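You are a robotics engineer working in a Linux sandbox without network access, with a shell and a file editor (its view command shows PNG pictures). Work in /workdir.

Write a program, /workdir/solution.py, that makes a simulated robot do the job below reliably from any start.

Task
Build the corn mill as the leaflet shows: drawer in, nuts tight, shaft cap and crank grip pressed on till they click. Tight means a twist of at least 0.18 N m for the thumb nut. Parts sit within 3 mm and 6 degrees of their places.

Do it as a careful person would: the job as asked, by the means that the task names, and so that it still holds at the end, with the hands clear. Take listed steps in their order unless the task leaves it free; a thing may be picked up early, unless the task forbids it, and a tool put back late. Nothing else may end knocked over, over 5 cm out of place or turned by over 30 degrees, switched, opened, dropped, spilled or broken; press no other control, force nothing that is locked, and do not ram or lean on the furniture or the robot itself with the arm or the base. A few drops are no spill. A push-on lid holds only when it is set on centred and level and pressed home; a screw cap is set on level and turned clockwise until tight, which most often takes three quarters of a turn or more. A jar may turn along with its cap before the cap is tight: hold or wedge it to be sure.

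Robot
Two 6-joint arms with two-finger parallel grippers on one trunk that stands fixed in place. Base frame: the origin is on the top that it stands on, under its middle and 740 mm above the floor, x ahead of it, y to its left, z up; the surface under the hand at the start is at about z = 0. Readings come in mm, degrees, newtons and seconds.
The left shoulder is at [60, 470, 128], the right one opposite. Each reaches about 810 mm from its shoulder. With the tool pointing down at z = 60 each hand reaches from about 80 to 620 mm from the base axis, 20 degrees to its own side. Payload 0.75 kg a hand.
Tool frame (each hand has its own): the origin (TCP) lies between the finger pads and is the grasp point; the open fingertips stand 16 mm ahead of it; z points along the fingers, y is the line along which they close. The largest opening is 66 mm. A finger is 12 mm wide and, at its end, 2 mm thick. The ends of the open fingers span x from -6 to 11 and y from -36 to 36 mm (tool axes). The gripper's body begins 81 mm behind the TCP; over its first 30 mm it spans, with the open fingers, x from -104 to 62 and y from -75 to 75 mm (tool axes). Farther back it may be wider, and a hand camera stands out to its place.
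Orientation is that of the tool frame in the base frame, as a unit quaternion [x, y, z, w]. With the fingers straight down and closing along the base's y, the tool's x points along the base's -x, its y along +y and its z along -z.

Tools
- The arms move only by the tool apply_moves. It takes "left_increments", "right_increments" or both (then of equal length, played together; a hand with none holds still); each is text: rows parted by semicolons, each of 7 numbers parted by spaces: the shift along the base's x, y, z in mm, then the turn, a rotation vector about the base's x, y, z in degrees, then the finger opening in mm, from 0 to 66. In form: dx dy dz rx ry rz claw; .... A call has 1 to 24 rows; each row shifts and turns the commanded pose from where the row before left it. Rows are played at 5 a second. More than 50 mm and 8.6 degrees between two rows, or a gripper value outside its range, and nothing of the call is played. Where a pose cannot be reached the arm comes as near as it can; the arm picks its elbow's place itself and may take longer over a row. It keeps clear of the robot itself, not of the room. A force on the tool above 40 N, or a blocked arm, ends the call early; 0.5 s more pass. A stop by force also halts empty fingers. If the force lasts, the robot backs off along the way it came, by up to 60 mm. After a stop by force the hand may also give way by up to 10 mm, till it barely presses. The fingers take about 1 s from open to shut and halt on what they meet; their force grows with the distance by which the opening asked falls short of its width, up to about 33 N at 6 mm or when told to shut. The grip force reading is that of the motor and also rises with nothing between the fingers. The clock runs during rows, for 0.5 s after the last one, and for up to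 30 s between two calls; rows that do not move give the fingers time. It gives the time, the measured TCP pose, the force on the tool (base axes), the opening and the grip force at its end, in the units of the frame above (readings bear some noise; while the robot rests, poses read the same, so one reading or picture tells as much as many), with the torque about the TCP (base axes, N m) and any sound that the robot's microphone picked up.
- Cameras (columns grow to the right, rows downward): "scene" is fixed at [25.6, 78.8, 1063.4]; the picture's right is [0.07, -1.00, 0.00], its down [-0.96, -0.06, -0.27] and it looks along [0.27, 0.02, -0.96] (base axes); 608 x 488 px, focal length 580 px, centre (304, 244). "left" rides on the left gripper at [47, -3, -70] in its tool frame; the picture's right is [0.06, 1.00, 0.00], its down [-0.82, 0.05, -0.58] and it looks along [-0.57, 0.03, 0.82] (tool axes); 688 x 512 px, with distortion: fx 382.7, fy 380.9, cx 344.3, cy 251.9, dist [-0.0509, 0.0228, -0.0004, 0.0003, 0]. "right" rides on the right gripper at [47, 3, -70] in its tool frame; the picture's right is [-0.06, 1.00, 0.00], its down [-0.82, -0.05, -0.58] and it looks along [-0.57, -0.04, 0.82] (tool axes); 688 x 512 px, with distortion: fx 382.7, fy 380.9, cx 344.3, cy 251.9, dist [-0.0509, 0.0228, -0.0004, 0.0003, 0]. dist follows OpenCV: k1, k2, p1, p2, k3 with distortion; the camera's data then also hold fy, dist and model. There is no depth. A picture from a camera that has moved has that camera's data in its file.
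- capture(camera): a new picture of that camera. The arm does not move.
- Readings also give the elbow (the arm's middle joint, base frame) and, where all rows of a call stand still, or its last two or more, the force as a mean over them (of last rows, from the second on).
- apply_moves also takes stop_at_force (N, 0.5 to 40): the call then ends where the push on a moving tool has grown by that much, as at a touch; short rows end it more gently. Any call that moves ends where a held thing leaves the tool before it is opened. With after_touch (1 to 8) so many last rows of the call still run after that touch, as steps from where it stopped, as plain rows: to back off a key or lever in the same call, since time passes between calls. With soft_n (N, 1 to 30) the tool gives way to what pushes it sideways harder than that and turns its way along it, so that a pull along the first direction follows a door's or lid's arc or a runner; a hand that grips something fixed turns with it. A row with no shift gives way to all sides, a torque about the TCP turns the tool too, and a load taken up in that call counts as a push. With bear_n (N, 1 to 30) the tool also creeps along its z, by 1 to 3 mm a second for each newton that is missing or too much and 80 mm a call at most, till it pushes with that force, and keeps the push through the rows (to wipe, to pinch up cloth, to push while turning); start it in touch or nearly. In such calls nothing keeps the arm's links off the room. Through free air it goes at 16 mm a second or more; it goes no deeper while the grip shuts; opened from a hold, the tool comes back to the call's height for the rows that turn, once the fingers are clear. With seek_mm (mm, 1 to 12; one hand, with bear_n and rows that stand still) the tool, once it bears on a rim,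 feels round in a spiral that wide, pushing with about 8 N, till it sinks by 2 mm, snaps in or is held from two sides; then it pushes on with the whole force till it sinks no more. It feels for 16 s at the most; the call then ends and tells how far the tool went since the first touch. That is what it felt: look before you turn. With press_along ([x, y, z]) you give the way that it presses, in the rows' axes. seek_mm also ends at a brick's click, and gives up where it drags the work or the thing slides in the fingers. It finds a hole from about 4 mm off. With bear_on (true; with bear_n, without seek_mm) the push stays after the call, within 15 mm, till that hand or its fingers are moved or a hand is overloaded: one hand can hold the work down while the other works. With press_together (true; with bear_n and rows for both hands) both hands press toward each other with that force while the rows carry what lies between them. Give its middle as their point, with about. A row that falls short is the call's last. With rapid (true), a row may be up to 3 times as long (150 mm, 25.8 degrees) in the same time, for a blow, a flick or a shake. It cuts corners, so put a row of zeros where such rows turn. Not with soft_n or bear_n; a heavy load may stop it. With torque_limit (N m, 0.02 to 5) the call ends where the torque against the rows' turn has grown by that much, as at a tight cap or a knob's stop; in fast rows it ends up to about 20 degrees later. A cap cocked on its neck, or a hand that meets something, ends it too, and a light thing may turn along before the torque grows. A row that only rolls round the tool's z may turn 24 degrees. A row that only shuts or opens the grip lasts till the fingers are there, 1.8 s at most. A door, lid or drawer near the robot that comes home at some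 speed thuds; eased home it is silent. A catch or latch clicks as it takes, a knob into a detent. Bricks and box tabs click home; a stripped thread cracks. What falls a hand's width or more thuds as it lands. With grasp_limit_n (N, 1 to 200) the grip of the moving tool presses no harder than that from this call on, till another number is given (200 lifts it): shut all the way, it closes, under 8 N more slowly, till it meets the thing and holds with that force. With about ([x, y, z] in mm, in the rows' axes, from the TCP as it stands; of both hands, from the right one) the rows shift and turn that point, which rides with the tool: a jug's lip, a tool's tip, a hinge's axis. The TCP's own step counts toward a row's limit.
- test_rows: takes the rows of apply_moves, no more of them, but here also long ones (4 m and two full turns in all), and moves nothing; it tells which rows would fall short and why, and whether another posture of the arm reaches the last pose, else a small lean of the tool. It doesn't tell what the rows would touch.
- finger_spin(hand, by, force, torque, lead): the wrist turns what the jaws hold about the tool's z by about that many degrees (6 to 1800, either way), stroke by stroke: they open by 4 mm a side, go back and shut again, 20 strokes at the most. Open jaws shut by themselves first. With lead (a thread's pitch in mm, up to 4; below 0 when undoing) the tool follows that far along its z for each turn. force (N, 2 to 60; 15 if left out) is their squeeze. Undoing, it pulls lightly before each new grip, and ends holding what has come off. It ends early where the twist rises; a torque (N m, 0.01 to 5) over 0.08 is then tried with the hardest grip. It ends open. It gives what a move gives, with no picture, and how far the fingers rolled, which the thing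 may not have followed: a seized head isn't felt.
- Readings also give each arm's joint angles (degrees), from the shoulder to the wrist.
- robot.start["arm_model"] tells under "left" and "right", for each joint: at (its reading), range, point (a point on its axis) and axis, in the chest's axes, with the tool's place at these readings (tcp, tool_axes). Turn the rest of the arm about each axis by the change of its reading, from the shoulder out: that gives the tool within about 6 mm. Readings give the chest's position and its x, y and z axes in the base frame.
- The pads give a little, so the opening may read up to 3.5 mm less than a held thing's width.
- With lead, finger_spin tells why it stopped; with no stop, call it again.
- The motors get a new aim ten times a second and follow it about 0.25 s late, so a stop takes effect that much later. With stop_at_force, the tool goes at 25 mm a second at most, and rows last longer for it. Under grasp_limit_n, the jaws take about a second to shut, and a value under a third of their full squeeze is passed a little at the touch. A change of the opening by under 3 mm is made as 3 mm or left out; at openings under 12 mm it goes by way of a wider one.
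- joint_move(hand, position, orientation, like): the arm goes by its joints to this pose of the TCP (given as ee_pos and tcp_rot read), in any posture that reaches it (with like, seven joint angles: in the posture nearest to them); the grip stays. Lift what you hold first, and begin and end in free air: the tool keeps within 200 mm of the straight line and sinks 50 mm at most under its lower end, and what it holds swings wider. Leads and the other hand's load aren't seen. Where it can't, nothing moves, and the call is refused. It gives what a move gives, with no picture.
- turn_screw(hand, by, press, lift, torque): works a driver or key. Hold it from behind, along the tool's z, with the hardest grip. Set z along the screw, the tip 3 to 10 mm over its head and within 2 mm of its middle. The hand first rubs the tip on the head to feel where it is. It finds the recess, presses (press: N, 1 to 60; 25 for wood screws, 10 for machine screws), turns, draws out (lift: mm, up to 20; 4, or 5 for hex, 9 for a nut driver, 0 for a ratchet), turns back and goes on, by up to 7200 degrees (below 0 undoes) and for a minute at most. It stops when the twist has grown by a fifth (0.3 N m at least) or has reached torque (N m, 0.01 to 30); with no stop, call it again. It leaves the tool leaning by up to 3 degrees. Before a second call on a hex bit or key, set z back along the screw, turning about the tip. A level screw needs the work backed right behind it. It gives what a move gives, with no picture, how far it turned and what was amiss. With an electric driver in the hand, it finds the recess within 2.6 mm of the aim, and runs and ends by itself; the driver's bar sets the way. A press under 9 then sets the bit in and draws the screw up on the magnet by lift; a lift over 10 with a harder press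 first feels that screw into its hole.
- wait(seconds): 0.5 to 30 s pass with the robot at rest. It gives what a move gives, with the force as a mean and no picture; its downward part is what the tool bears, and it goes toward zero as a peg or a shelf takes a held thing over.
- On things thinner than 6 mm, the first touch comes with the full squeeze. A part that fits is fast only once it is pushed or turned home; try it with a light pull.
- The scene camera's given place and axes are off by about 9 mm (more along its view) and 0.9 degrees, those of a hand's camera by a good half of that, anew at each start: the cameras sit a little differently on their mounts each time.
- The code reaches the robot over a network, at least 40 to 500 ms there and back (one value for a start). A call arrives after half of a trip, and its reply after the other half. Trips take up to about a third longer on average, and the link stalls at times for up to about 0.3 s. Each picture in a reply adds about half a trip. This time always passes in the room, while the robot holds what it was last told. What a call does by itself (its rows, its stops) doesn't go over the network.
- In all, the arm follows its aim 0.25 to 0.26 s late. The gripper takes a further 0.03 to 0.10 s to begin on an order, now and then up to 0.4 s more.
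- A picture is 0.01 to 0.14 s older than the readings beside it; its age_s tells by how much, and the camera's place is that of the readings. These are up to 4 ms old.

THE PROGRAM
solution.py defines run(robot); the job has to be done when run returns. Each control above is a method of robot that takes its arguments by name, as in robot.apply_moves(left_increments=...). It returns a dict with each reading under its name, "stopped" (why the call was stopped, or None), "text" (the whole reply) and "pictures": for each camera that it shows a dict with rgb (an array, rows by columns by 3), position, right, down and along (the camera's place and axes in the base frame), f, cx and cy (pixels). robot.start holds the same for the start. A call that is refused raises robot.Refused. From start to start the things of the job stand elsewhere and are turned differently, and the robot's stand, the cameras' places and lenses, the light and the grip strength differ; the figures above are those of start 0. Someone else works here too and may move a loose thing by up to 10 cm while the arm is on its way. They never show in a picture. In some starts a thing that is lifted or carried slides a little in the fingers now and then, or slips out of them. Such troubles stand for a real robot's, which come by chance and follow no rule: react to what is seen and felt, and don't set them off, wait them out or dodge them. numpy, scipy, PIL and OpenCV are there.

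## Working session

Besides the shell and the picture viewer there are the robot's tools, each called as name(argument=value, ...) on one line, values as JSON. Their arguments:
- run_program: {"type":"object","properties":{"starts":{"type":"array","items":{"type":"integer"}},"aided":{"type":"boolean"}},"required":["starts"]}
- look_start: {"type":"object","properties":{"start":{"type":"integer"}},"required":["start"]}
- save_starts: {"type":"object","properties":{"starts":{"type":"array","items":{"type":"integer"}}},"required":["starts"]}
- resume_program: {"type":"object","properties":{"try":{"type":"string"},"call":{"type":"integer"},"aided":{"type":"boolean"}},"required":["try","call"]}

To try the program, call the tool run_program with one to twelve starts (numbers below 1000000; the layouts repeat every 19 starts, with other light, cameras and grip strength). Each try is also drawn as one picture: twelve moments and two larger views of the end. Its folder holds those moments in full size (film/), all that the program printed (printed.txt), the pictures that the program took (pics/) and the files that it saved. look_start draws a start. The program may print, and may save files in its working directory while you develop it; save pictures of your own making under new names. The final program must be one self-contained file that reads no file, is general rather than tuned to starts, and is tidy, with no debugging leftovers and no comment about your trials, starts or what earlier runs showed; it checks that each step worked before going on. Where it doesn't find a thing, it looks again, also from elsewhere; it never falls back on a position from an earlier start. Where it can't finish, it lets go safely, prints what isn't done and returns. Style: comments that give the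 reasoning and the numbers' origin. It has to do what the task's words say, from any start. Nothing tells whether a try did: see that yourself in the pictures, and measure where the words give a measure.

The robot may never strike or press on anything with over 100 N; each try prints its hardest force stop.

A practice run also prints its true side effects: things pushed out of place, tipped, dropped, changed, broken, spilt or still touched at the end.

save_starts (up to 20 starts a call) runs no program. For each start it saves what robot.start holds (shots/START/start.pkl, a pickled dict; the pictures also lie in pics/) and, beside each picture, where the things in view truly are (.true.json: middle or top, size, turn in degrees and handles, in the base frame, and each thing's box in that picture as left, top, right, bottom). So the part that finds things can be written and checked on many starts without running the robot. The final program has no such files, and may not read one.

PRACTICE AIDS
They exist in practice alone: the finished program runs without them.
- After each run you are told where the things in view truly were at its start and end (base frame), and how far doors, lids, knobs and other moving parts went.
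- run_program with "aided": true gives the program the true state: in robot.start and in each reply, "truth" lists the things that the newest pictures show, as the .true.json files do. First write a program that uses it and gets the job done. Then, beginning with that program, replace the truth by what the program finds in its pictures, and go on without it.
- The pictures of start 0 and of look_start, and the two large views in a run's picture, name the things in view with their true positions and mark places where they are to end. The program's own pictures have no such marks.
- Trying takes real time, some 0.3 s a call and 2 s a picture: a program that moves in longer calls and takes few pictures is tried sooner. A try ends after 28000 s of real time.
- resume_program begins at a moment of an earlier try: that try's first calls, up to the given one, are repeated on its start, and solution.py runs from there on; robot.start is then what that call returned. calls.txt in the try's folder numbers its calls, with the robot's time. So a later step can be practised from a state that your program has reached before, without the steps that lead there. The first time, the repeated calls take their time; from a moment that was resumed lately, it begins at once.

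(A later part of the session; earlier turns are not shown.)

```bash
cd /workdir && cat src/10_geom.py src/20_solids.py src/30_view.py
```

```text
import functools
import itertools

import cv2
import numpy as np
from scipy.spatial.transform import Rotation

# ------------------------------------------------------------------------------------------ poses
# Lengths are in mm and angles in degrees. A pose is a 4 x 4 matrix.

UP = np.array([0.0, 0.0, 1.0])


def pose(rot=None, at=(0, 0, 0)):
    T = np.eye(4)
    if rot is not None:
        T[:3, :3] = rot
    T[:3, 3] = at
    return T


def turn(rotvec):
    return Rotation.from_rotvec(np.asarray(rotvec, float), degrees=True).as_matrix()


def rotvec(rot):
    return Rotation.from_matrix(rot[:3, :3]).as_rotvec(degrees=True)


def upright(x, y, z=0.0, yaw=0.0):
    return pose(turn([0, 0, yaw]), (x, y, z))


def inverse(T):
    return pose(T[:3, :3].T, -T[:3, :3].T @ T[:3, 3])


def carry(T, points):
    return np.asarray(points, float) @ T[:3, :3].T + T[:3, 3]


def shifted(T, by):
    return pose(T[:3, :3], T[:3, 3] + np.asarray(by, float))


def nudged(T, step, about=None):
    """T shifted by step[:3] and turned by step[3:] about a point (its origin if none is given)."""
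    about = T[:3, 3] if about is None else about
    rot = turn(step[3:])
    return pose(rot @ T[:3, :3], rot @ (T[:3, 3] - about) + about + step[:3])


def gap(A, B):
    """The step that takes pose B to pose A."""
    return np.r_[A[:3, 3] - B[:3, 3], rotvec(A[:3, :3] @ B[:3, :3].T)]


def unit(v):
    v = np.asarray(v, float)
    return v / (np.linalg.norm(v, axis=-1, keepdims=True) + 1e-12)


def wrap(angle, period=360.0):
    return (angle + period / 2) % period - period / 2


def bearing(v):
    return float(np.degrees(np.arctan2(v[1], v[0])))


def heading(angle):
    return np.array([np.cos(np.radians(angle)), np.sin(np.radians(angle)), 0.0])


def yaw_of(T):
    return bearing(T[:3, 0])


def lean_of(T):
    return float(np.degrees(np.arccos(np.clip(T[2, 2], -1, 1))))


def swing(a, b):
    """The shortest rotation vector that takes direction a to direction b."""
    a, b = unit(a), unit(b)
    return unit(np.cross(a, b)) * np.degrees(np.arccos(np.clip(a @ b, -1, 1)))


# ----------------------------------------------------------------------------------------- solids
# Each solid tells which edges it shows to an eye (points, their directions, how much they count)
# and which rays it blocks.

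def spread(length, step, least=2):
    n = max(least, int(length / step + 0.37))
    return (np.arange(n) + 0.5) / n


class Lathe:
    """A turned solid. Its profile of (radius, height[, crease]) runs from the bottom round the
    outside to the top. A corner counts where it forms the outline, and elsewhere as much as its
    crease value says; one with a negative value never counts."""

    def __init__(self, profile, place=None, weight=1.0):
        self.rz = np.array([p[:2] for p in profile], float)
        self.crease = [p[2] if len(p) > 2 else 0.0 for p in profile]
        self.place = np.eye(4) if place is None else place
        self.weight = weight
        run = unit(np.diff(self.rz, axis=0))
        self.normal = np.c_[run[:, 1], -run[:, 0]]

    def edges(self, eye, step):
        eye = carry(inverse(self.place), eye)
        far, side = np.hypot(eye[0], eye[1]), np.arctan2(eye[1], eye[0])
        out = []
        for k, (r, z) in enumerate(self.rz):
            if r <= 0 or self.crease[k] < 0:
                continue
            a = 2 * np.pi * spread(2 * np.pi * r, step, 16)
            faces = [n[0] * (far * np.cos(a - side) - r) + n[1] * (eye[2] - z) > 0
                     for n in self.normal[[max(k - 1, 0), min(k, len(self.normal) - 1)]]]
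            w = np.where(faces[0] != faces[1], 1.0, np.where(faces[0], self.crease[k], 0.0))
            out.append(np.c_[r * np.cos(a), r * np.sin(a), z + 0 * a, -np.sin(a), np.cos(a), 0 * a, w])
        for (r0, z0), (r1, z1), n in zip(self.rz, self.rz[1:], self.normal):
            cosine = (n[0] * r0 + n[1] * (z0 - eye[2])) / (n[0] * far + 1e-9)
            if n[0] > 0.2 and abs(cosine) < 1 and z1 - z0 > 2:
                s = spread(np.hypot(r1 - r0, z1 - z0), step)[:, None]
                for a in side + np.arccos(cosine) * np.array([-1, 1]):
                    p, q = (np.array([r * np.cos(a), r * np.sin(a), z]) for r, z in ((r0, z0), (r1, z1)))
                    out.append(np.c_[p + s * (q - p), np.tile(unit(q - p), (len(s), 1)), np.ones(len(s))])
        out = np.vstack(out)
        return carry(self.place, out[:, :3]), out[:, 3:6] @ self.place[:3, :3].T, out[:, 6] * self.weight

    def blocks(self, points, rays):
        p = carry(inverse(self.place), points)[:, :, None]
        d = (rays @ self.place[:3, :3])[:, :, None]
        # The walls are sunk a little, so that a ray that grazes them passes.
        r0, z0 = (self.rz[:-1] - 0.05 * self.normal).T
        r1, z1 = (self.rz[1:] - 0.05 * self.normal).T
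        z1 = np.where(np.abs(z1 - z0) < 1e-3, z0 + 1e-3, z1)
        slope = (r1 - r0) / (z1 - z0)
        here, grows = r0 + slope * (p[:, 2] - z0), slope * d[:, 2]
        a = d[:, 0] ** 2 + d[:, 1] ** 2 - grows ** 2
        b = p[:, 0] * d[:, 0] + p[:, 1] * d[:, 1] - here * grows
        c = p[:, 0] ** 2 + p[:, 1] ** 2 - here ** 2
        root = b * b - a * c
        hit = np.zeros(len(points), bool)
        for sign in (-1, 1):
            t = (-b + sign * np.sqrt(np.abs(root))) / (a + 1e-12)
            along = (p[:, 2] + t * d[:, 2] - z0) / (z1 - z0)
            hit |= ((root > 0) & (t > 0.4) & (along >= 0) & (along <= 1)).any(axis=1)
        return hit


class Prism:
    """An upright solid over a convex, anticlockwise outline. crease says how much its edges count
    where they do not form the outline; bevel is the radius to which they are rounded."""

    def __init__(self, outline, low, high, crease=0.0, bevel=0.0, place=None, weight=1.0, foot=1.0):
        ring = np.array(outline, float)
        n = len(ring)
        run = unit(np.roll(ring, -1, axis=0) - ring)
        self.normal = np.vstack([np.c_[run[:, 1], -run[:, 0], np.zeros(n)], -UP, UP])
        self.reach = np.r_[(self.normal[:n, :2] * ring).sum(axis=1), -low, high]
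        self.lines = []
        for k in range(n):
            a, b = ring[k], ring[(k + 1) % n]
            self.lines += [(np.r_[a, low], np.r_[b, low], k, n, foot),
                           (np.r_[a, high], np.r_[b, high], k, n + 1, 1.0),
                           (np.r_[a, low], np.r_[a, high], k, (k - 1) % n, 1.0)]
        self.crease, self.bevel, self.weight = crease, bevel, weight
        self.place = np.eye(4) if place is None else place

    def edges(self, eye, step):
        eye = carry(inverse(self.place), eye)
        facing = self.normal @ eye > self.reach
        out = [np.zeros((0, 7))]
        for a, b, f, g, w in self.lines:
            if not (facing[f] or facing[g]):
                continue
            along, corner = unit(b - a), self.normal[f] + self.normal[g]
            bulge = unit(corner)
            if facing[f] != facing[g]:
                bulge = unit(np.cross(along, eye - a))
                bulge *= np.sign(bulge @ corner)
            else:
                w = w * self.crease
            inset = self.bevel * (bulge - corner / (1 + self.normal[f] @ self.normal[g]))
            s = spread(np.linalg.norm(b - a), step)[:, None]
            out.append(np.c_[a + inset + s * (b - a), np.tile(along, (len(s), 1)), np.full(len(s), w)])
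        out = np.vstack(out)
        return carry(self.place, out[:, :3]), out[:, 3:6] @ self.place[:3, :3].T, out[:, 6] * self.weight

    def blocks(self, points, rays):
        room = self.reach - 0.05 - 0.3 * self.bevel - carry(inverse(self.place), points) @ self.normal.T
        speed = rays @ self.place[:3, :3] @ self.normal.T
        t = room / np.where(np.abs(speed) < 1e-9, 1e-9, speed)
        enters = np.where(speed < 0, t, -np.inf).max(axis=1)
        leaves = np.where(speed >= 0, t, np.inf).min(axis=1)
        return leaves > np.maximum(enters, 0.4) + 2 * self.bevel


def box(x0, x1, y0, y1, z0, z1, **kw):
    return Prism([(x0, y0), (x1, y0), (x1, y1), (x0, y1)], z0, z1, **kw)


class Line:
    """A line on a surface, such as the rim of a hole. It shows from the side that `side` points to."""

    def __init__(self, points, side=UP, weight=1.0):
        self.points, self.side, self.weight = np.array(points, float), np.array(side, float), weight

    def edges(self, eye, step):
        runs = np.diff(self.points, axis=0)
        far = np.r_[0, np.cumsum(np.linalg.norm(runs, axis=1))]
        s = spread(far[-1], step, 12) * far[-1]
        k = np.searchsorted(far, s) - 1
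        p = self.points[k] + unit(runs[k]) * (s - far[k])[:, None]
        return p, unit(runs[k]), self.weight * ((eye - p) @ self.side > 0)

    def blocks(self, points, rays):
        return np.zeros(len(points), bool)


def circle(x, y, z, radius, corners=48, start=0.0):
    a = np.radians(start + np.arange(corners + 1) * 360.0 / corners)
    return np.c_[x + radius * np.cos(a), y + radius * np.sin(a), z + 0 * a]


class Shape:
    """A rigid set of solids. Another shape can be one of them, at a given place."""

    def __init__(self, solids, place=None, weight=1.0, hides=True):
        self.solids, self.weight, self.hides = list(solids), weight, hides
        self.place = np.eye(4) if place is None else place

    def at(self, place, weight=1.0):
        return Shape([self], place, weight)

    def edges(self, eye, step):
        eye = carry(inverse(self.place), eye)
        p, t, w = (np.concatenate(part) for part in zip(*(s.edges(eye, step) for s in self.solids)))
        return carry(self.place, p), t @ self.place[:3, :3].T, w * self.weight

    def blocks(self, points, rays):
        points, rays = carry(inverse(self.place), points), rays @ self.place[:3, :3]
        return np.any([s.blocks(points, rays) for s in self.solids], axis=0) & self.hides


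# --------------------------------------------------------------------------------------- pictures

class View:
    """A picture with its camera. `hidden` marks what the robot's own fingers cover."""

    def __init__(self, picture, place=None):
        self.rgb = np.asarray(picture["rgb"])[:, :, :3].astype(np.float32)
        self.focal = np.array([picture["f"], picture.get("fy", picture["f"])], float)
        self.centre = np.array([picture["cx"], picture["cy"]], float) - 0.5
        self.dist = np.array(picture.get("dist", [0] * 5), float)
        if place is None:
            u, _, v = np.linalg.svd(np.column_stack([picture[k] for k in ("right", "down", "along")]))
            place = pose(u @ v, picture["position"])
        self.place = place
        self.hidden = np.zeros(self.rgb.shape[:2], bool)
        self.smooth = cv2.GaussianBlur(self.rgb, (0, 0), 0.6)
        self.slants = {}

    @property
    def eye(self):
        return self.place[:3, 3]

    def project(self, points):
        p = (points - self.eye) @ self.place[:3, :3]
        x, y = (p[..., k] / np.maximum(p[..., 2], 1.0) for k in (0, 1))
        k1, k2, p1, p2, k3 = self.dist
        r = np.minimum(x * x + y * y, 2.0)
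        grow = 1 + r * (k1 + r * (k2 + r * k3))
        return np.stack([x * grow + 2 * p1 * x * y + p2 * (r + 2 * x * x),
                         y * grow + p1 * (r + 2 * y * y) + 2 * p2 * x * y], axis=-1) * self.focal + self.centre

    def rays(self, pixels):
        flat = (np.asarray(pixels, float).reshape(-1, 1, 2) - self.centre) / self.focal
        flat = cv2.undistortPoints(flat, np.eye(3), self.dist)[:, 0]
        return unit(np.c_[flat, np.ones(len(flat))] @ self.place[:3, :3].T)

    def on_level(self, pixels, z):
        rays = self.rays(pixels)
        return self.eye + rays * ((z - self.eye[2]) / np.minimum(rays[:, 2], -1e-3))[:, None]

    def shows(self, pixels, margin=4):
        (h, w), u, v = self.hidden.shape, pixels[..., 0], pixels[..., 1]
        return (u >= margin) & (u < w - margin) & (v >= margin) & (v < h - margin) & ~self.read(self.hidden, pixels)

    def slant(self, blur):
        """Per pixel, the direction of the edge there (as cosine and sine of twice its angle), of
        length 1 at a clear edge whatever the light, and near 0 in grain and soft shadow."""
        if blur not in self.slants:
            log = cv2.GaussianBlur(np.log(self.rgb + 14), (0, 0), 0.9)
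            gx, gy = (cv2.Scharr(log, cv2.CV_32F, *d, scale=1 / 32) for d in ((1, 0), (0, 1)))
            power = (gx * gx + gy * gy).sum(axis=2) + 0.055 ** 2
            both = np.dstack([(gx * gx - gy * gy).sum(axis=2), (2 * gx * gy).sum(axis=2)]) / power[..., None]
            self.slants[blur] = cv2.GaussianBlur(both, (0, 0), blur) if blur else both
        return self.slants[blur]

    def tint(self):
        """Per pixel ln(red / green), ln(blue / green) and ln(green). The camera's colour cast, and
        half of its exposure, are taken out by bringing the table's wood to one colour."""
        red, green, blue = np.moveaxis(np.log(self.smooth + 4), 2, 0)
        tint = np.dstack([red - green, blue - green, green])
        wood = (np.abs(red - blue - 0.88) < 0.3) & (green > 4.3)
        if wood.mean() > 0.08:
            tint -= ((np.median(tint[wood], axis=0) - (0.35, -0.47, 4.9)) * (1, 1, 0.5)).astype(np.float32)
        return tint

    def coloured(self, colour):
        least, most = np.array(colour, float).T
        return cv2.inRange(self.tint, least, most) > 0

    def read(self, image, pixels):
        u, v = np.rint(pixels[..., 0]).astype(int), np.rint(pixels[..., 1]).astype(int)
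        return image[np.clip(v, 0, image.shape[0] - 1), np.clip(u, 0, image.shape[1] - 1)]

    def cover(self, shape, place):
        """The pixels within a shape's convex outline."""
        points = self.outline(shape, place, (), 8.0, False)[0]
        points = carry(place, points)
        points = points[unit(points - self.eye) @ self.place[:3, 2] > 0.55]
        mask = np.zeros(self.hidden.shape, np.uint8)
        if len(points) > 2:
            cv2.fillConvexPoly(mask, cv2.convexHull(np.rint(self.project(points)).astype(np.int32)), 1)
        return mask > 0

    def pixels_of(self, shape, place):
        """Some hundred of the pixels that a shape fills."""
        v, u = np.nonzero(self.cover(shape, place) & ~self.hidden)
        pixels = np.c_[u, v][::1 + len(u) // 400]
        if not len(pixels):
            return pixels
        return pixels[shape.at(place).blocks(np.tile(self.eye, (len(pixels), 1)), self.rays(pixels))]

    def outline(self, shape, place, behind=(), spacing=5.0, framed=True):
        """The edges of a shape that this picture should show: points, directions and weights."""
        eye = carry(inverse(place), self.eye)
        points, runs, weights = shape.edges(eye, spacing * np.linalg.norm(eye) / self.focal[0])
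        keep = (weights > 0) & (self.shows(self.project(carry(place, points))) | (not framed))
        points, runs, weights = points[keep], runs[keep], weights[keep]
        keep = ~shape.blocks(points, unit(eye - points))
        world = carry(place, points)
        for other in behind:
            keep &= ~other.blocks(world, unit(self.eye - world))
        return points[keep], runs[keep], weights[keep]

    def trace(self, points, runs):
        """Pixels of edge points, the edges' normals there, and how many pixels a mm of edge takes."""
        pixels = self.project(points)
        along = (self.project(points + 0.1 * runs) - pixels) * 10
        return pixels, unit(along)[..., ::-1] * (1, -1), np.linalg.norm(along, axis=-1)

    def edges_near(self, pixels, normals, reach):
        """How far along each normal the best edge lies, and its contrast (0 where there is none)."""
        s = np.arange(-reach - 1.0, reach + 1.25, 0.5)
        line = pixels[:, None] + s[:, None] * normals[:, None]
        across = normals[:, None, ::-1] * (1, -1)
        colour = sum(cv2.remap(self.smooth, (line + k * across).astype(np.float32), None, cv2.INTER_LINEAR)
                     for k in (-1.5, 0, 1.5)) / 3
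        change = np.linalg.norm(colour[:, 2:] - colour[:, :-2], axis=2)
        contrast = (change / (np.linalg.norm(colour[:, 1:-1], axis=2) + 40))[:, 1:-1]
        before, here, after = change[:, :-2], change[:, 1:-1], change[:, 2:]
        peaks = (here >= before) & (here > after) & self.shows(line[:, 2:-2], 1)
        merit = peaks * np.sqrt(contrast) * np.exp(-0.5 * (s[2:-2] / (0.6 * reach)) ** 2)
        k = np.arange(len(pixels)), merit.argmax(axis=1)
        fine = 0.25 * (before[k] - after[k]) / np.minimum(before[k] - 2 * here[k] + after[k], -1e-6)
        return s[2:-2][k[1]] + np.clip(fine, -0.25, 0.25), contrast[k] * peaks[k]

    def agreement(self, points, runs, weights, blur=1.5, least=0.5):
        """How well edges lie on the picture's; points and runs may hold many trial places at once."""
        pixels, normals, _ = self.trace(points, runs)
        seen = self.shows(pixels) * weights
        slant, (nx, ny) = self.read(self.slant(blur), pixels), np.moveaxis(normals, -1, 0)
        match = slant[..., 0] * (nx * nx - ny * ny) + slant[..., 1] * 2 * nx * ny
        return (match * seen).sum(axis=-1) / np.maximum(seen.sum(axis=-1), least * weights.sum() + 1e-9)


class Fit:
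    """A shape's pose as found in pictures, the share of its edges that were there, how many
    edge points that was, and what they tell about the pose (an inverse covariance)."""

    def __init__(self, place, share=0.0, count=0, known=None):
        self.place, self.share, self.count, self.known = place, share, count, known


def fit(views, shape, guess, doubt, behind=(), reaches=(8, 5, 3, 2, 2), start=None, spacing=4.0, size_doubt=0.0):
    """Move a shape till its edges lie on those of the pictures. doubt is how far the guess may be
    off: along x, y, z and about them, or a whole covariance."""
    doubt = np.asarray(doubt, float)
    prior = np.linalg.inv(doubt) if doubt.ndim == 2 else np.diag(doubt ** -2)
    result = Fit(guess if start is None else start)
    for reach in reaches:
        found = []
        for view in views:
            points, runs, weights = view.outline(shape, result.place, behind, spacing)
            if len(points) < 4:
                continue
            pixels, normals, size = view.trace(carry(result.place, points), runs @ result.place[:3, :3].T)
            # Close by, a shape is not true to a pixel; there misses are counted in half millimetres.
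            zoom = np.clip(np.median(size) / 2, 1, 2.2)
            offset, contrast = view.edges_near(pixels, normals, round(reach * zoom))
            # An edge seen nearly end on has its points crowded together.
            weights = weights * np.minimum(size / (np.median(size) + 1e-9), 1)
            found.append((view, points, pixels + offset[:, None] * normals, normals / zoom, weights,
                          np.clip((contrast - 0.02) / 0.06, 0, 1)))
        if not found:
            return Fit(result.place)
        weights, clear = (np.concatenate([f[k] for f in found]) for k in (4, 5))

        def misses(place):
            return np.concatenate([((v.project(carry(place, p)) - at) * n).sum(axis=1) for v, p, at, n, _, _ in found])

        place = result.place
        for _ in range(3):
            miss = misses(place)
            slope = np.column_stack([(misses(nudged(place, 0.02 * e)) - miss) / 0.02 for e in np.eye(6)])
            # Neighbouring edge points err alike, so each counts as good to 1.5 pixels only.
            trust = weights * clear / (1 + (miss / (0.3 * reach)) ** 2) ** 2 / 1.5 ** 2
            known, pull = slope.T @ (slope * trust[:, None]), slope.T @ (trust * miss)
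            if len(views) == 1:
                # A thing that is a little smaller than its shape would seem farther away.
                farther = np.r_[(place[:3, 3] - views[0].eye) * size_doubt, 0, 0, 0]
                taken = np.outer(known @ farther, farther) / (1 + farther @ known @ farther)
                known, pull = known - taken @ known, pull - taken @ pull
            step = np.linalg.solve(known + prior, -pull - prior @ gap(place, guess))
            place = nudged(place, step)
        met = weights * (clear > 0.3) * (np.abs(misses(place)) < 1.1)
        result = Fit(place, met.sum() / (weights.sum() + 1e-9), int(met.sum()), known)
    return result


def slide(view, shape, guess, reach, behind=(), yaws=(0,), blur=1.5):
    """The best place for a shape within `reach` mm across the line of sight, and its agreement."""
    sight = guess[:3, 3] - view.eye
    step = 1.3 * blur * np.linalg.norm(sight) / view.focal[0]
    a = unit(np.cross(sight, view.place[:3, 1]))
    grid = np.arange(-int(reach / step), int(reach / step) + 1) * step
    shifts = (grid[:, None, None] * a + grid[None, :, None] * unit(np.cross(sight, a))).reshape(-1, 3)
    best = (guess, -1.0)
    for yaw in yaws:
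        place = nudged(guess, np.array([0, 0, 0, 0, 0, yaw], float))
        points, runs, weights = view.outline(shape, place, behind, 7.0)
        if len(points) < 6:
            continue
        score = view.agreement(carry(place, points) + shifts[:, None], runs @ place[:3, :3].T, weights, blur, 0.8)
        k = (score * (1 - 0.12 * (shifts ** 2).sum(axis=1) / reach ** 2)).argmax()
        if score[k] > best[1]:
            best = (shifted(place, shifts[k]), float(score[k]))
    return best


def fingers(width):
    """The edges of the two fingers that a hand camera sees against the room (tool frame)."""
    lines = []
    for side in (-1, 1):
        def spot(x, y, z):
            return x, side * (y + width / 2), z
        lines += [Line([spot(8.8, -0.1, 16), spot(-1.1, -0.1, 16)], (1, 0, -1)),
                  Line([spot(-1.1, -0.1, 16), spot(-18.0, 4.64, -30.3)], (1, 0, -1)),
                  Line([spot(8.8, 1.9, 16), spot(16.1, 17.8, -20.3)], (1, 0, -1))]
    return Shape(lines)


def hide_fingers(view, tool, width):
    rim = np.array([(8.8, -0.1, 16), (8.8, 1.9, 16), (16.1, 17.8, -20.3), (22.4, 19, -40), (24, 50, -40)])
    back = np.array([(-28, 7.5, -58), (-18.0, 4.64, -30.3), (-1.1, -0.1, 16)])
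    mask = np.zeros(view.hidden.shape, np.uint8)
    for side in (-1, 1):
        a, b = (view.project(carry(tool, (p + (0, width / 2, 0)) * (1, side, 1))) for p in (rim, back))
        corners = [(344 + side * 2000, a[-1, 1]), (344 + side * 2000, 2000), (b[0, 0], 2000)]
        cv2.fillPoly(mask, [np.rint(np.vstack([a, corners, b])).astype(np.int32)], 1)
    view.hidden = cv2.dilate(mask, np.ones((7, 7), np.uint8)) > 0
```

```bash
cd /workdir && cat src/40_parts.py src/50_arm.py src/55_room.py
```

```text
# ------------------------------------------------------------------------------------ the mill's parts

ROD, ROD_TOP, PIN_TOP, DECK = 58.1, 184.0, 104.0, 75.5
DECK_SHAPE = Shape([box(-73, 73, -67, 67, 66, DECK, crease=0.3),
                    Lathe([(30, DECK), (30, 83.5, 0.5), (25.3, 83.5, 0.5), (25.3, DECK, -1)], weight=0.5)])
BODY = Shape([
    DECK_SHAPE,
    box(-78, 78, -65, 73, 2, 13.5, bevel=3, foot=0.3, weight=0.6),
    box(-69.7, -53.3, -65, 65, 12.5, 67, crease=0.5, weight=0.6),
    box(53.3, 69.7, -65, 65, 12.5, 67, crease=0.5, weight=0.6),
    box(-54, 54, 53, 65, 12.5, 67, weight=0),
    Lathe([(3.8, 73, -1), (3.8, PIN_TOP - 2), (2.3, PIN_TOP), (0, PIN_TOP)], weight=0.5),
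    Line([(-69.7, 65, 13.5), (69.7, 65, 13.5)], (0, 1, 0), 0.5),
    *(Line([(s * 53.3, -65, 13.5), (s * 69.7, -65, 13.5)], (0, -1, 0), 0.5) for s in (-1, 1)),
    *(Line([(s * 69.7, -65, 13.5), (s * 69.7, 65, 13.5)], (s, 0, 0), 0.5) for s in (-1, 1)),
    *(Lathe([(3.8, DECK), (3.8, ROD_TOP - 2), (2.6, ROD_TOP), (0, ROD_TOP)], pose(at=(s * ROD, 0, 0))) for s in (-1, 1))])


def tube(radius, bore, height):
    return Lathe([(bore, 0, -1), (radius, 0), (radius, height, 0.5), (bore, height, 0.7), (bore, 0, -1)])


def pointing(at, yaw, lean=0.0, toward=None):
    """A tool pose with the fingers down and the camera looking along the bearing yaw. The
    fingertips are then swung out by lean, toward that bearing unless another is given."""
    out = heading(yaw if toward is None else toward)
    return pose(turn(lean * np.cross(out, UP)) @ turn([0, 0, yaw]) @ np.diag([-1.0, 1.0, -1.0]), at)


def pinch(at, yaw, lean=0.0, toward=None):
    """The tool pose that has the middle of the fingertips' ends at a point."""
    return pointing(at, yaw, lean, toward) @ pose(at=(-3.5, 0, -16))


def round_holds(tips, step=15, leans=(0, 12, 24)):
    """Ways to take a turned part, with the fingertips `tips` above its foot. A leaning hand
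    turns about a point 6 mm up the pads, so that they stay on the part."""
    return [pinch((0, 0, tips + 6), yaw, lean) @ pose(at=(0, 0, 6)) for lean in leans for yaw in range(0, 360, step)]


class Kind:
    """What is known of a part: its shape (origin at its foot, as it stands in the mill), the room
    that it takes (blocks: x, y, half length, half width, corner radius, top), the width at
    which it is held, the tool poses that hold it, and the turn after which it is the same again."""

    def __init__(self, name, shape, blocks, width=0.0, holds=(), period=360.0):
        self.name, self.shape, self.width, self.holds, self.period = name, shape, width, holds, period
        self.blocks = np.array(blocks, float).reshape(-1, 6)
        self.height, self.round = self.blocks[:, 5].max(), period < 20


def turned(name, solid, width, holds, period=15.0):
    return Kind(name, Shape([solid]), [(0, 0, 0, 0, *solid.rz.max(axis=0))], width, holds, period)


MILL = Kind("mill body", BODY, [(0, 4, 75, 66, 3, 13.5), (0, 0, 72, 66, 1, DECK), (0, 0, 0, 0, 30, 83.5),
                                (0, 0, 0, 0, 3.8, PIN_TOP), (ROD, 0, 0, 0, 3.8, ROD_TOP), (-ROD, 0, 0, 0, 3.8, ROD_TOP)])
DRAWER = Kind("drawer", Shape([
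    Shape([box(-51, 51, -48, 70.5, 0, 49, bevel=1.2, crease=0.2, foot=0.6)], hides=False),
    *(box(*wall, 0.5, 48.5, weight=0) for wall in ((-50, 50, -47, -44), (-50, 50, 66.5, 69.5), (-50, -47, -47, 69), (47, 50, -47, 69))),
    box(-50, 50, -47, 69, 0.5, 3.6, weight=0),
    *(Line([(-47, -44, z), (47, -44, z), (47, 66.5, z), (-47, 66.5, z), (-47, -44, z)], weight=0.5) for z in (3.7, 49)),
    Lathe([(4.3, 0), (4.3, 9, -1), (10.7, 11), (10.7, 19.3, 0.3), (8, 22), (0, 22)], pose(turn([90, 0, 0]), (0, -48, 25)))]),
    [(0, 11, 50, 58, 1, 49), (0, -59, 0, 0, 11, 36)], 4.0,
    [pinch((side * 23, -46, 25), 90 + side * 90) for side in (-1, 1)])
SPRING = turned("spring", Lathe([(5.1, 0, -1), (6.8, 0), (7.8, 1), (7.8, 13), (6.8, 14), (5.1, 13, 0.7), (5.1, 0, -1)]),
                15.6, round_holds(5))
SHAFT = Kind("burr shaft", Shape([Lathe([(0, 0), (15.1, 0), (8.6, 26.3, 0.5), (4.9, 26.3, -1), (4.9, 100.3), (4.3, 100.3, -1),
                                         (4.3, 113.7), (2.9, 113.7, -1), (2.9, 124.5), (1.9, 126), (0, 126)])]),
             [(0, 0, 0, 0, 15, 27), (0, 0, 0, 0, 4.8, 126)], 7.2, round_holds(102.5), 15.0)
RING = turned("ring burr", Lathe([(16, 0, -1), (23.8, 0), (23.8, 40, 0.5), (18, 40, 0.4), (16, 38, 0.7), (16, 0, -1)]),
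              47.6, round_holds(31))
HOPPER = Kind("hopper", Shape([Lathe([(24.5, 0, 0.5), (27.9, 0), (27.9, 32, -1), (43.6, 59), (43.6, 64, 0.3), (40.5, 64, 0.5),
                                      (40.5, 60, -1), (24.5, 32.3, 0.5), (24.5, 0, -1)])]),
              [(0, 0, 0, 0, 43.6, 64)], 4.5,
              [pinch(heading(side) * 34.2 + 44.3 * UP, side + way, 22.7, side + 180) for side in range(0, 360, 15) for way in (-90, 90)], 15.0)
PILLAR = turned("pillar", tube(7.9, 5.2, 78), 15.8, round_holds(61))
BRIDGE = Kind("bridge", Shape([box(-72, 72, -12, 12, 0, 12, crease=0.3, foot=0.6), Line(circle(0, 0, 12, 5.7)),
                               Line(circle(ROD, 0, 12, 4.9)), Line(circle(-ROD, 0, 12, 4.9))]),
              [(0, 0, 71, 11, 1, 12)], 24.0, [pinch((0, 0, 2.5), yaw) for yaw in (0, 180)], 180.0)
NUT = turned("thumb nut", tube(12.4, 4.1, 16), 25.0, [hold @ pose(at=(3.5, 0, 0)) for hold in round_holds(4)])
COLLAR = turned("collar", tube(16.7, 5.4, 22), 33.4, round_holds(8))
CRANK = Kind("crank", Shape([
    Lathe([(0, 0), (10.7, 0), (10.7, 16, 0.4), (0, 16)]), Line(circle(0, 0, 16, 4.46, 6)),
    Prism([(5, 6.7), (5, -6.7)] + [(81 + 6.7 * np.sin(a), -6.7 * np.cos(a)) for a in np.radians(range(0, 181, 30))],
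          0, 8.4, bevel=0.8, foot=0.6),
    Lathe([(3.8, 8.4), (3.8, 23), (3.1, 24), (0, 24)], pose(at=(79.5, 0, 0)))]),
    [(0, 0, 0, 0, 10.7, 16), (43, 0, 38, 0, 6.7, 8.4), (79.5, 0, 0, 0, 3.8, 24)], 21.4,
    [pointing((0, 0, 19.5), yaw) for yaw in (0, 180)])
GRIP = turned("crank grip", Lathe([(0, 0), (10.9, 0), (10.9, 18, -1), (15, 22), (15, 32, 0.3), (9, 37), (0, 37)]),
              30.0, round_holds(19))
CAP = turned("shaft cap", Lathe([(0, 0), (8.9, 0), (8.9, 13.2), (5, 17), (0, 17)]), 17.8, round_holds(4.5))


TRAY = Kind("tray", None, [(0, 0, 132, 92, 18, 12)], period=180.0)
TRAY_FLOOR = 4.0
KIT = (DRAWER, SPRING, SHAFT, RING, HOPPER, PILLAR, PILLAR, BRIDGE, NUT, NUT, COLLAR, CRANK, GRIP, CAP)


# ------------------------------------------------------------------------------------------- arms

JOINTS = [0, 1, 3, 4, 5, 6]    # the third of the seven readings belongs to no joint


class Trouble(Exception):
    """A step did not go as meant."""


class Chain:
    """An arm's kinematics, from the model that the robot gives at the start."""

    def __init__(self, start, hand):
        model = start["arm_model"][hand]
        chest = pose(np.array(start["chest axes"], float).T, start["chest position"])
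        self.at, self.range = (np.array(model[k], float)[JOINTS] for k in ("at", "range"))
        self.points = carry(chest, np.array(model["point"])[JOINTS])
        self.axes = unit(np.array(model["axis"])[JOINTS] @ chest[:3, :3].T)
        u, _, v = np.linalg.svd(np.array(model["tool_axes"]).T)
        self.tool = chest @ pose(u @ v, model["tcp"])
        self.cross = np.array([np.cross(np.eye(3), a) for a in self.axes])

    def forward(self, q):
        """The tool's pose, how it moves with a degree of each joint, and where the joints are."""
        T, points, axes = np.eye(4), np.zeros((6, 3)), np.zeros((6, 3))
        for k, a in enumerate(np.radians(q - self.at)):
            points[k], axes[k] = T[:3, :3] @ self.points[k] + T[:3, 3], T[:3, :3] @ self.axes[k]
            rot = np.eye(3) + np.sin(a) * self.cross[k] + (1 - np.cos(a)) * self.cross[k] @ self.cross[k]
            T = T @ pose(rot, self.points[k] - rot @ self.points[k])
        T = T @ self.tool
        return T, np.vstack([np.radians(np.cross(axes, T[:3, 3] - points).T), axes.T]), points

    def solve(self, goal, q):
        """The joint angles nearest to q that give this pose, or None."""
        for _ in range(40):
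            T, slope, _ = self.forward(q)
            miss = gap(goal, T)
            if np.abs(miss).max() < 0.003:
                return wrap(q)
            step = np.linalg.solve(slope.T @ slope + 1e-4 * np.eye(6), slope.T @ miss)
            q = q + step * min(1.0, 15 / np.abs(step).max())
        return None


class Arm:
    """One arm. Its joints rest anywhere within a band of friction round their orders, so it keeps
    track of that band and orders each joint to the band's far side. `errors` holds what the
    pictures have told about the readings: six joint offsets and the camera's misplacement."""

    def __init__(self, robot, hand):
        self.robot, self.hand = robot, hand
        self.chain = Chain(robot.start, hand)
        self.shoulder = self.chain.points[1]
        self.errors = np.zeros(12)
        self.mount = None                                         # the camera's pose in the tool frame
        self.held, self.hold = None, None                         # a thing, and its pose in the tool frame
        self.rest = None                                          # where that thing can be set down
        self.band = np.array([0.1, 0.7, 0.1, 0.15, 0.15, 0.1])    # half widths, degrees
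        self.droop = np.zeros(6)                                  # the band's middle less the order
        self.snaps = 0                                            # how often something was heard to snap in
        self.take(robot.start)
        self.order, self.claw = self.q.copy(), min(self.width, 66.0)

    def take(self, reply):
        self.reply = reply
        self.snaps += any(word in str(reply.get("heard")) for word in ("snap", "click"))
        self.read = pose(Rotation.from_quat(reply[self.hand + "_tcp_rot"]).as_matrix(), reply[self.hand + "_ee_pos"])
        self.width = reply[self.hand + "_grip_width"]
        self.force = np.array(reply[self.hand + "_force"], float)
        # The TCP's place is read more finely than the joints, so it refines them.
        q = np.array(reply[self.hand + "_joint angles"], float)[JOINTS]
        T, slope, _ = self.chain.forward(q)
        self.q = q + np.linalg.pinv(slope[:3]) @ (self.read[:3, 3] - T[:3, 3])
        return reply

    def truly(self, q):
        """Where the tool is when the joints read q."""
        return self.chain.forward(q + self.errors[:6])[0] @ nudged(np.eye(4), self.errors[6:])

    @property
    def tool(self):
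        return self.truly(self.q)

    def range_to(self, point):
        return float(np.linalg.norm((point - self.shoulder)[:2]))

    def joints_for(self, goal, stretch=594.0):
        """The readings at which the tool has this pose, or None. The wrist, 200 mm behind the TCP,
        is kept within `stretch` of the shoulder; the straight arm would give 606 mm."""
        wrist = carry(goal, (0, 0, -200))
        if np.linalg.norm(wrist - self.shoulder) > stretch or self.range_to(wrist) < 110:
            return None
        # Start from an elbow-up posture that faces the goal.
        near = np.array([bearing(wrist - self.shoulder) * self.chain.axes[0, 2], 0, 80, 0, 80, 0.0])
        T, slope, _ = self.chain.forward(near)
        near[5] = gap(goal, T)[3:] @ slope[3:, 5]
        q = self.chain.solve(goal @ inverse(nudged(np.eye(4), self.errors[6:])), near)
        if q is None:
            return None
        q = q - self.errors[:6]
        inside = np.all((q > self.chain.range[:, 0] + 4) & (q < self.chain.range[:, 1] - 4))
        return q if inside and q[4] > 15 else None

    def call(self, name, **arguments):
        return self.take(getattr(self.robot, name)(**arguments))

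    def play(self, steps, claw=None, **options):
        """Play rows of six numbers each; tell why they were stopped, if they were."""
        self.claw = self.claw if claw is None else float(np.clip(claw, 0, 66))
        rows = [" ".join(f"{x:.3f}" for x in (*step, self.claw)) for step in steps]
        for k in range(0, len(rows), 24):
            reply = self.call("apply_moves", **{self.hand + "_increments": ";".join(rows[k:k + 24])}, **options)
            if reply["stopped"]:
                note("stopped", reply["stopped"], self.width, self.force)
                self.order = self.q.copy()
                if self.held is not None:
                    self.call("wait", seconds=1.0)    # time for the fingers to shut, if they are empty
                break
        if self.held is not None and self.claw == 0 and self.width < 0.8:
            thing, self.held = self.held, None
            thing.place = self.tool @ self.hold
            thing.lose()
            raise Trouble(f"the {thing.kind.name} slipped out of the {self.hand} hand")
        return reply["stopped"]

    def between(self, a, b, shares):
        """Poses on the way from joints a to joints b. The TCP goes straight, and the tool turns as
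        it would if all joints moved evenly, which keeps the wrist within its range."""
        first, last = (self.chain.forward(q)[0][:3, 3] for q in (a, b))
        return [pose(self.chain.forward(a + s * (b - a))[0][:3, :3], first + s * (last - first)) for s in shares]

    def steer(self, q, pace=45.0, learn=True, **options):
        """Go to where the joints read q, easing in and out, by `pace` mm a row at most."""
        way = np.where(np.abs(q - self.q) > 0.04, np.sign(q - self.q), 0)
        order = np.where(way != 0, q - self.droop + way * self.band, self.order)
        marks = self.between(self.order, order, np.linspace(0, 1, 9))
        steps = np.array([gap(b, a) for a, b in zip(marks, marks[1:])]).reshape(8, 2, 3)
        length, angle = 8 * np.linalg.norm(steps, axis=2).max(axis=0)
        s = np.linspace(0, 1, 2 + int(1.5 * max(length / pace, angle / 8.2)))
        poses = self.between(self.order, order, s * s * (3 - 2 * s))
        before, self.order = self.q, order
        stopped = self.play([gap(b, a) for a, b in zip(poses, poses[1:])] + [np.zeros(6)], **options)
        if learn and not stopped:
            self.learn(before, way)
        return stopped

    def learn(self, before, way):
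        lag = self.q - self.order
        moved = (self.q - before) * way > 0.05
        middle = np.where(moved, lag + way * self.band, np.clip(self.droop, lag - self.band, lag + self.band))
        # After a long move the load is a new one; after a short one half the miss is chance.
        self.droop = self.droop + (middle - self.droop) * (1.0 if np.abs(self.q - before).max() > 6 else 0.5)

    def move(self, goal, pace=45.0, **options):
        q = self.joints_for(goal, 601.0)
        if q is None:
            raise Trouble(f"the {self.hand} hand cannot reach {np.round(goal[:3, 3])}")
        return self.steer(q, pace, **options)

    def go(self, goal, pace=45.0, **options):
        """A move that has to run to its end."""
        stopped = self.move(goal, pace, **options)
        if stopped:
            raise Trouble(f"the {self.hand} hand was stopped: {stopped}")

    def settle(self, goal, point=(0, 0, 16), within=0.6, tries=6):
        """Creep up to a pose till a point of the tool frame is that near its place, sideways."""
        for _ in range(tries):
            miss = carry(goal, point) - carry(self.tool, point)
            if np.hypot(*miss[:2]) < within and abs(miss[2]) < 1 + within and np.abs(gap(goal, self.tool)[3:]).max() < 0.4 + within / 2:
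                break
            self.go(goal, 20)

    def advance(self, goal, way, step, give, press=False, learn=True):
        """Go on to a pose in short steps along `way`; with `press`, till something bears against
        the hand. Tell how far short of the pose it came. The arm gives by about 1 mm a newton,
        so it is taken as held up once it lags by `give` mm."""
        lead = left = (goal - self.tool)[:3, 3] @ way
        while True:
            lead, droop = max(lead - step, -give - 3 if press else min(-1.0, lead - 2)), self.droop
            self.go(shifted(goal, -lead * way), 14, learn=learn)
            left = (goal - self.tool)[:3, 3] @ way
            if left - lead > 2:
                self.droop = droop
            if left - lead > give or left < (-3 if press else 1) or lead <= -give - 3:
                return left

    def relax(self):
        """Stop pushing: order the joints to where they are."""
        poses = self.between(self.order, self.q - self.droop, (0, 0.5, 1))
        self.order = self.q - self.droop
        self.play([gap(b, a) for a, b in zip(poses, poses[1:])])

    def roll(self, angle, step=23.5, **options):
        """Turn the hand about its own axis, by the last joint alone."""
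        rows = max(1, int(np.ceil(abs(angle) / step)))
        axis = self.chain.forward(self.order)[1][3:, 5]
        self.order = self.order + np.r_[np.zeros(5), angle]
        return self.play([np.r_[0, 0, 0, axis * angle / rows]] * rows + [np.zeros(6)], **options)

    def grip(self, claw):
        self.play([np.zeros(6)], claw)
        return self.width


# -------------------------------------------------------------------------------------- clearance

# Blocks are rows of x, y, yaw, half length, half width, corner radius and top.
MAST = [(0, 0, 0, 0, 0, 52, 70), (0, 0, 0, 0, 0, 34, 130), (-35, 0, 0, 0, 0, 30, 240), (-80, 0, 0, 0, 0, 30, 700)]


class Thing:
    """One real part or tray: where it was last seen, and whether it sits in the mill."""

    def __init__(self, kind, place=None):
        self.kind, self.place = kind, place
        self.seat = None       # its pose in the mill, once it is on it
        self.haunt = None      # once it is lost, a block within which it will be

    @property
    def fitted(self):
        return self.seat is not None

    def lose(self, top=0.0):
        far = 100 + np.linalg.norm(skin(self.kind)[:, :2], axis=1).max()
        self.haunt = np.array([*self.at[:2], 0, 0, 0, far, max(top, self.kind.height + 4)])
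        self.place = self.seat = None

    @property
    def at(self):
        return self.place[:3, 3]

    def seen_as(self):
        return self.kind.shape.at(self.place)

    def blocks(self, place=None):
        place = self.place if place is None else place
        b = self.kind.blocks
        if place is None:
            return np.array([(0, 0, 0, 0, 0, 999, self.kind.height + 4) if self.haunt is None else self.haunt])
        if lean_of(place) > 20:
            # Lying, it is covered by discs.
            p = carry(place, skin(self.kind))
            return np.c_[p[:, :2], np.zeros((len(p), 3)), np.full(len(p), 4.0), p[:, 2]]
        p = carry(place, np.c_[b[:, :2], b[:, 5]])
        return np.c_[p[:, :2], np.full(len(b), yaw_of(place)), b[:, 2:5], p[:, 2]]


@functools.lru_cache(None)
def skin(kind):
    """Points round a part's blocks, at its foot and at their tops."""
    out = []
    for x, y, a, b, r, top in kind.blocks:
        us, vs = (np.linspace(-h, h, 1 + int(np.ceil(h / 6))) for h in (a, b))
        edge = [(u, v) for u in us for v in vs if abs(u) == a or abs(v) == b]
        ring = circle(0, 0, 0, r, max(4, int(r / 1.5)))[:-1, :2]
        flat = (np.array(edge)[:, None] + ring).reshape(-1, 2) + (x, y)
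        out += [np.c_[flat, np.full(len(flat), z)] for z in (0, top)]
    return np.vstack(out)


@functools.lru_cache(None)
def hand_skin(width):
    """Points on the underside of a hand (tool frame): the wedge-shaped fingers, the rail that
    they run on, the housing beyond it and the camera before it."""
    def sheet(x0, x1, y, z):
        return [(u, v, z) for u in np.linspace(x0, x1, 1 + int((x1 - x0) / 9)) for v in np.linspace(-y, y, 1 + int(y / 4.5))]
    points = sheet(-35, 30, 76, -81) + sheet(-105, -35, 30, -81) + sheet(36, 63, 16, -58)
    for up in (0, 5, 10, 17, 25, 35, 45, 55, 70, 85):
        for x in np.linspace(max(-2 - 0.37 * up, -30), min(9 + 0.22 * up, 25), 3 + up // 15):
            points += [(x, side * (width / 2 + y), 16 - up) for side in (-1, 1) for y in (0, min(2 + 0.44 * up, 38))]
    return np.array(points)


def rooms(points, blocks):
    """How far each point stays clear of the blocks (below 0: it lies in one)."""
    d = points[..., None, :2] - blocks[:, :2]
    c, s = np.cos(np.radians(blocks[:, 2])), np.sin(np.radians(blocks[:, 2]))
    u = np.abs(d[..., 0] * c + d[..., 1] * s) - blocks[:, 3]
    v = np.abs(d[..., 1] * c - d[..., 0] * s) - blocks[:, 4]
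    beside = np.hypot(np.maximum(u, 0), np.maximum(v, 0)) + np.minimum(np.maximum(u, v), 0) - blocks[:, 5]
    return np.maximum(beside, points[..., None, 2] - blocks[:, 6]).min(axis=-1, initial=np.inf)


def room(points, blocks):
    return float(rooms(points, blocks).min())


def table_room(points, blocks):
    """The same along the table, whatever the heights."""
    return rooms(points * (1, 1, 0) - 999 * UP, blocks)


def grid(xs, ys):
    return np.array([(x, y, 0.0) for x in xs for y in ys])


def arm_room(arm, q, blocks):
    """The same for the wrist and the forearm, taken as 45 mm thick round their middle line."""
    T, _, joints = arm.chain.forward(q + arm.errors[:6])
    line = np.vstack([np.linspace(joints[2], joints[4], 12), np.linspace(joints[4], carry(T, (0, 0, -130)), 4)])
    return room(line, blocks) - 45
```

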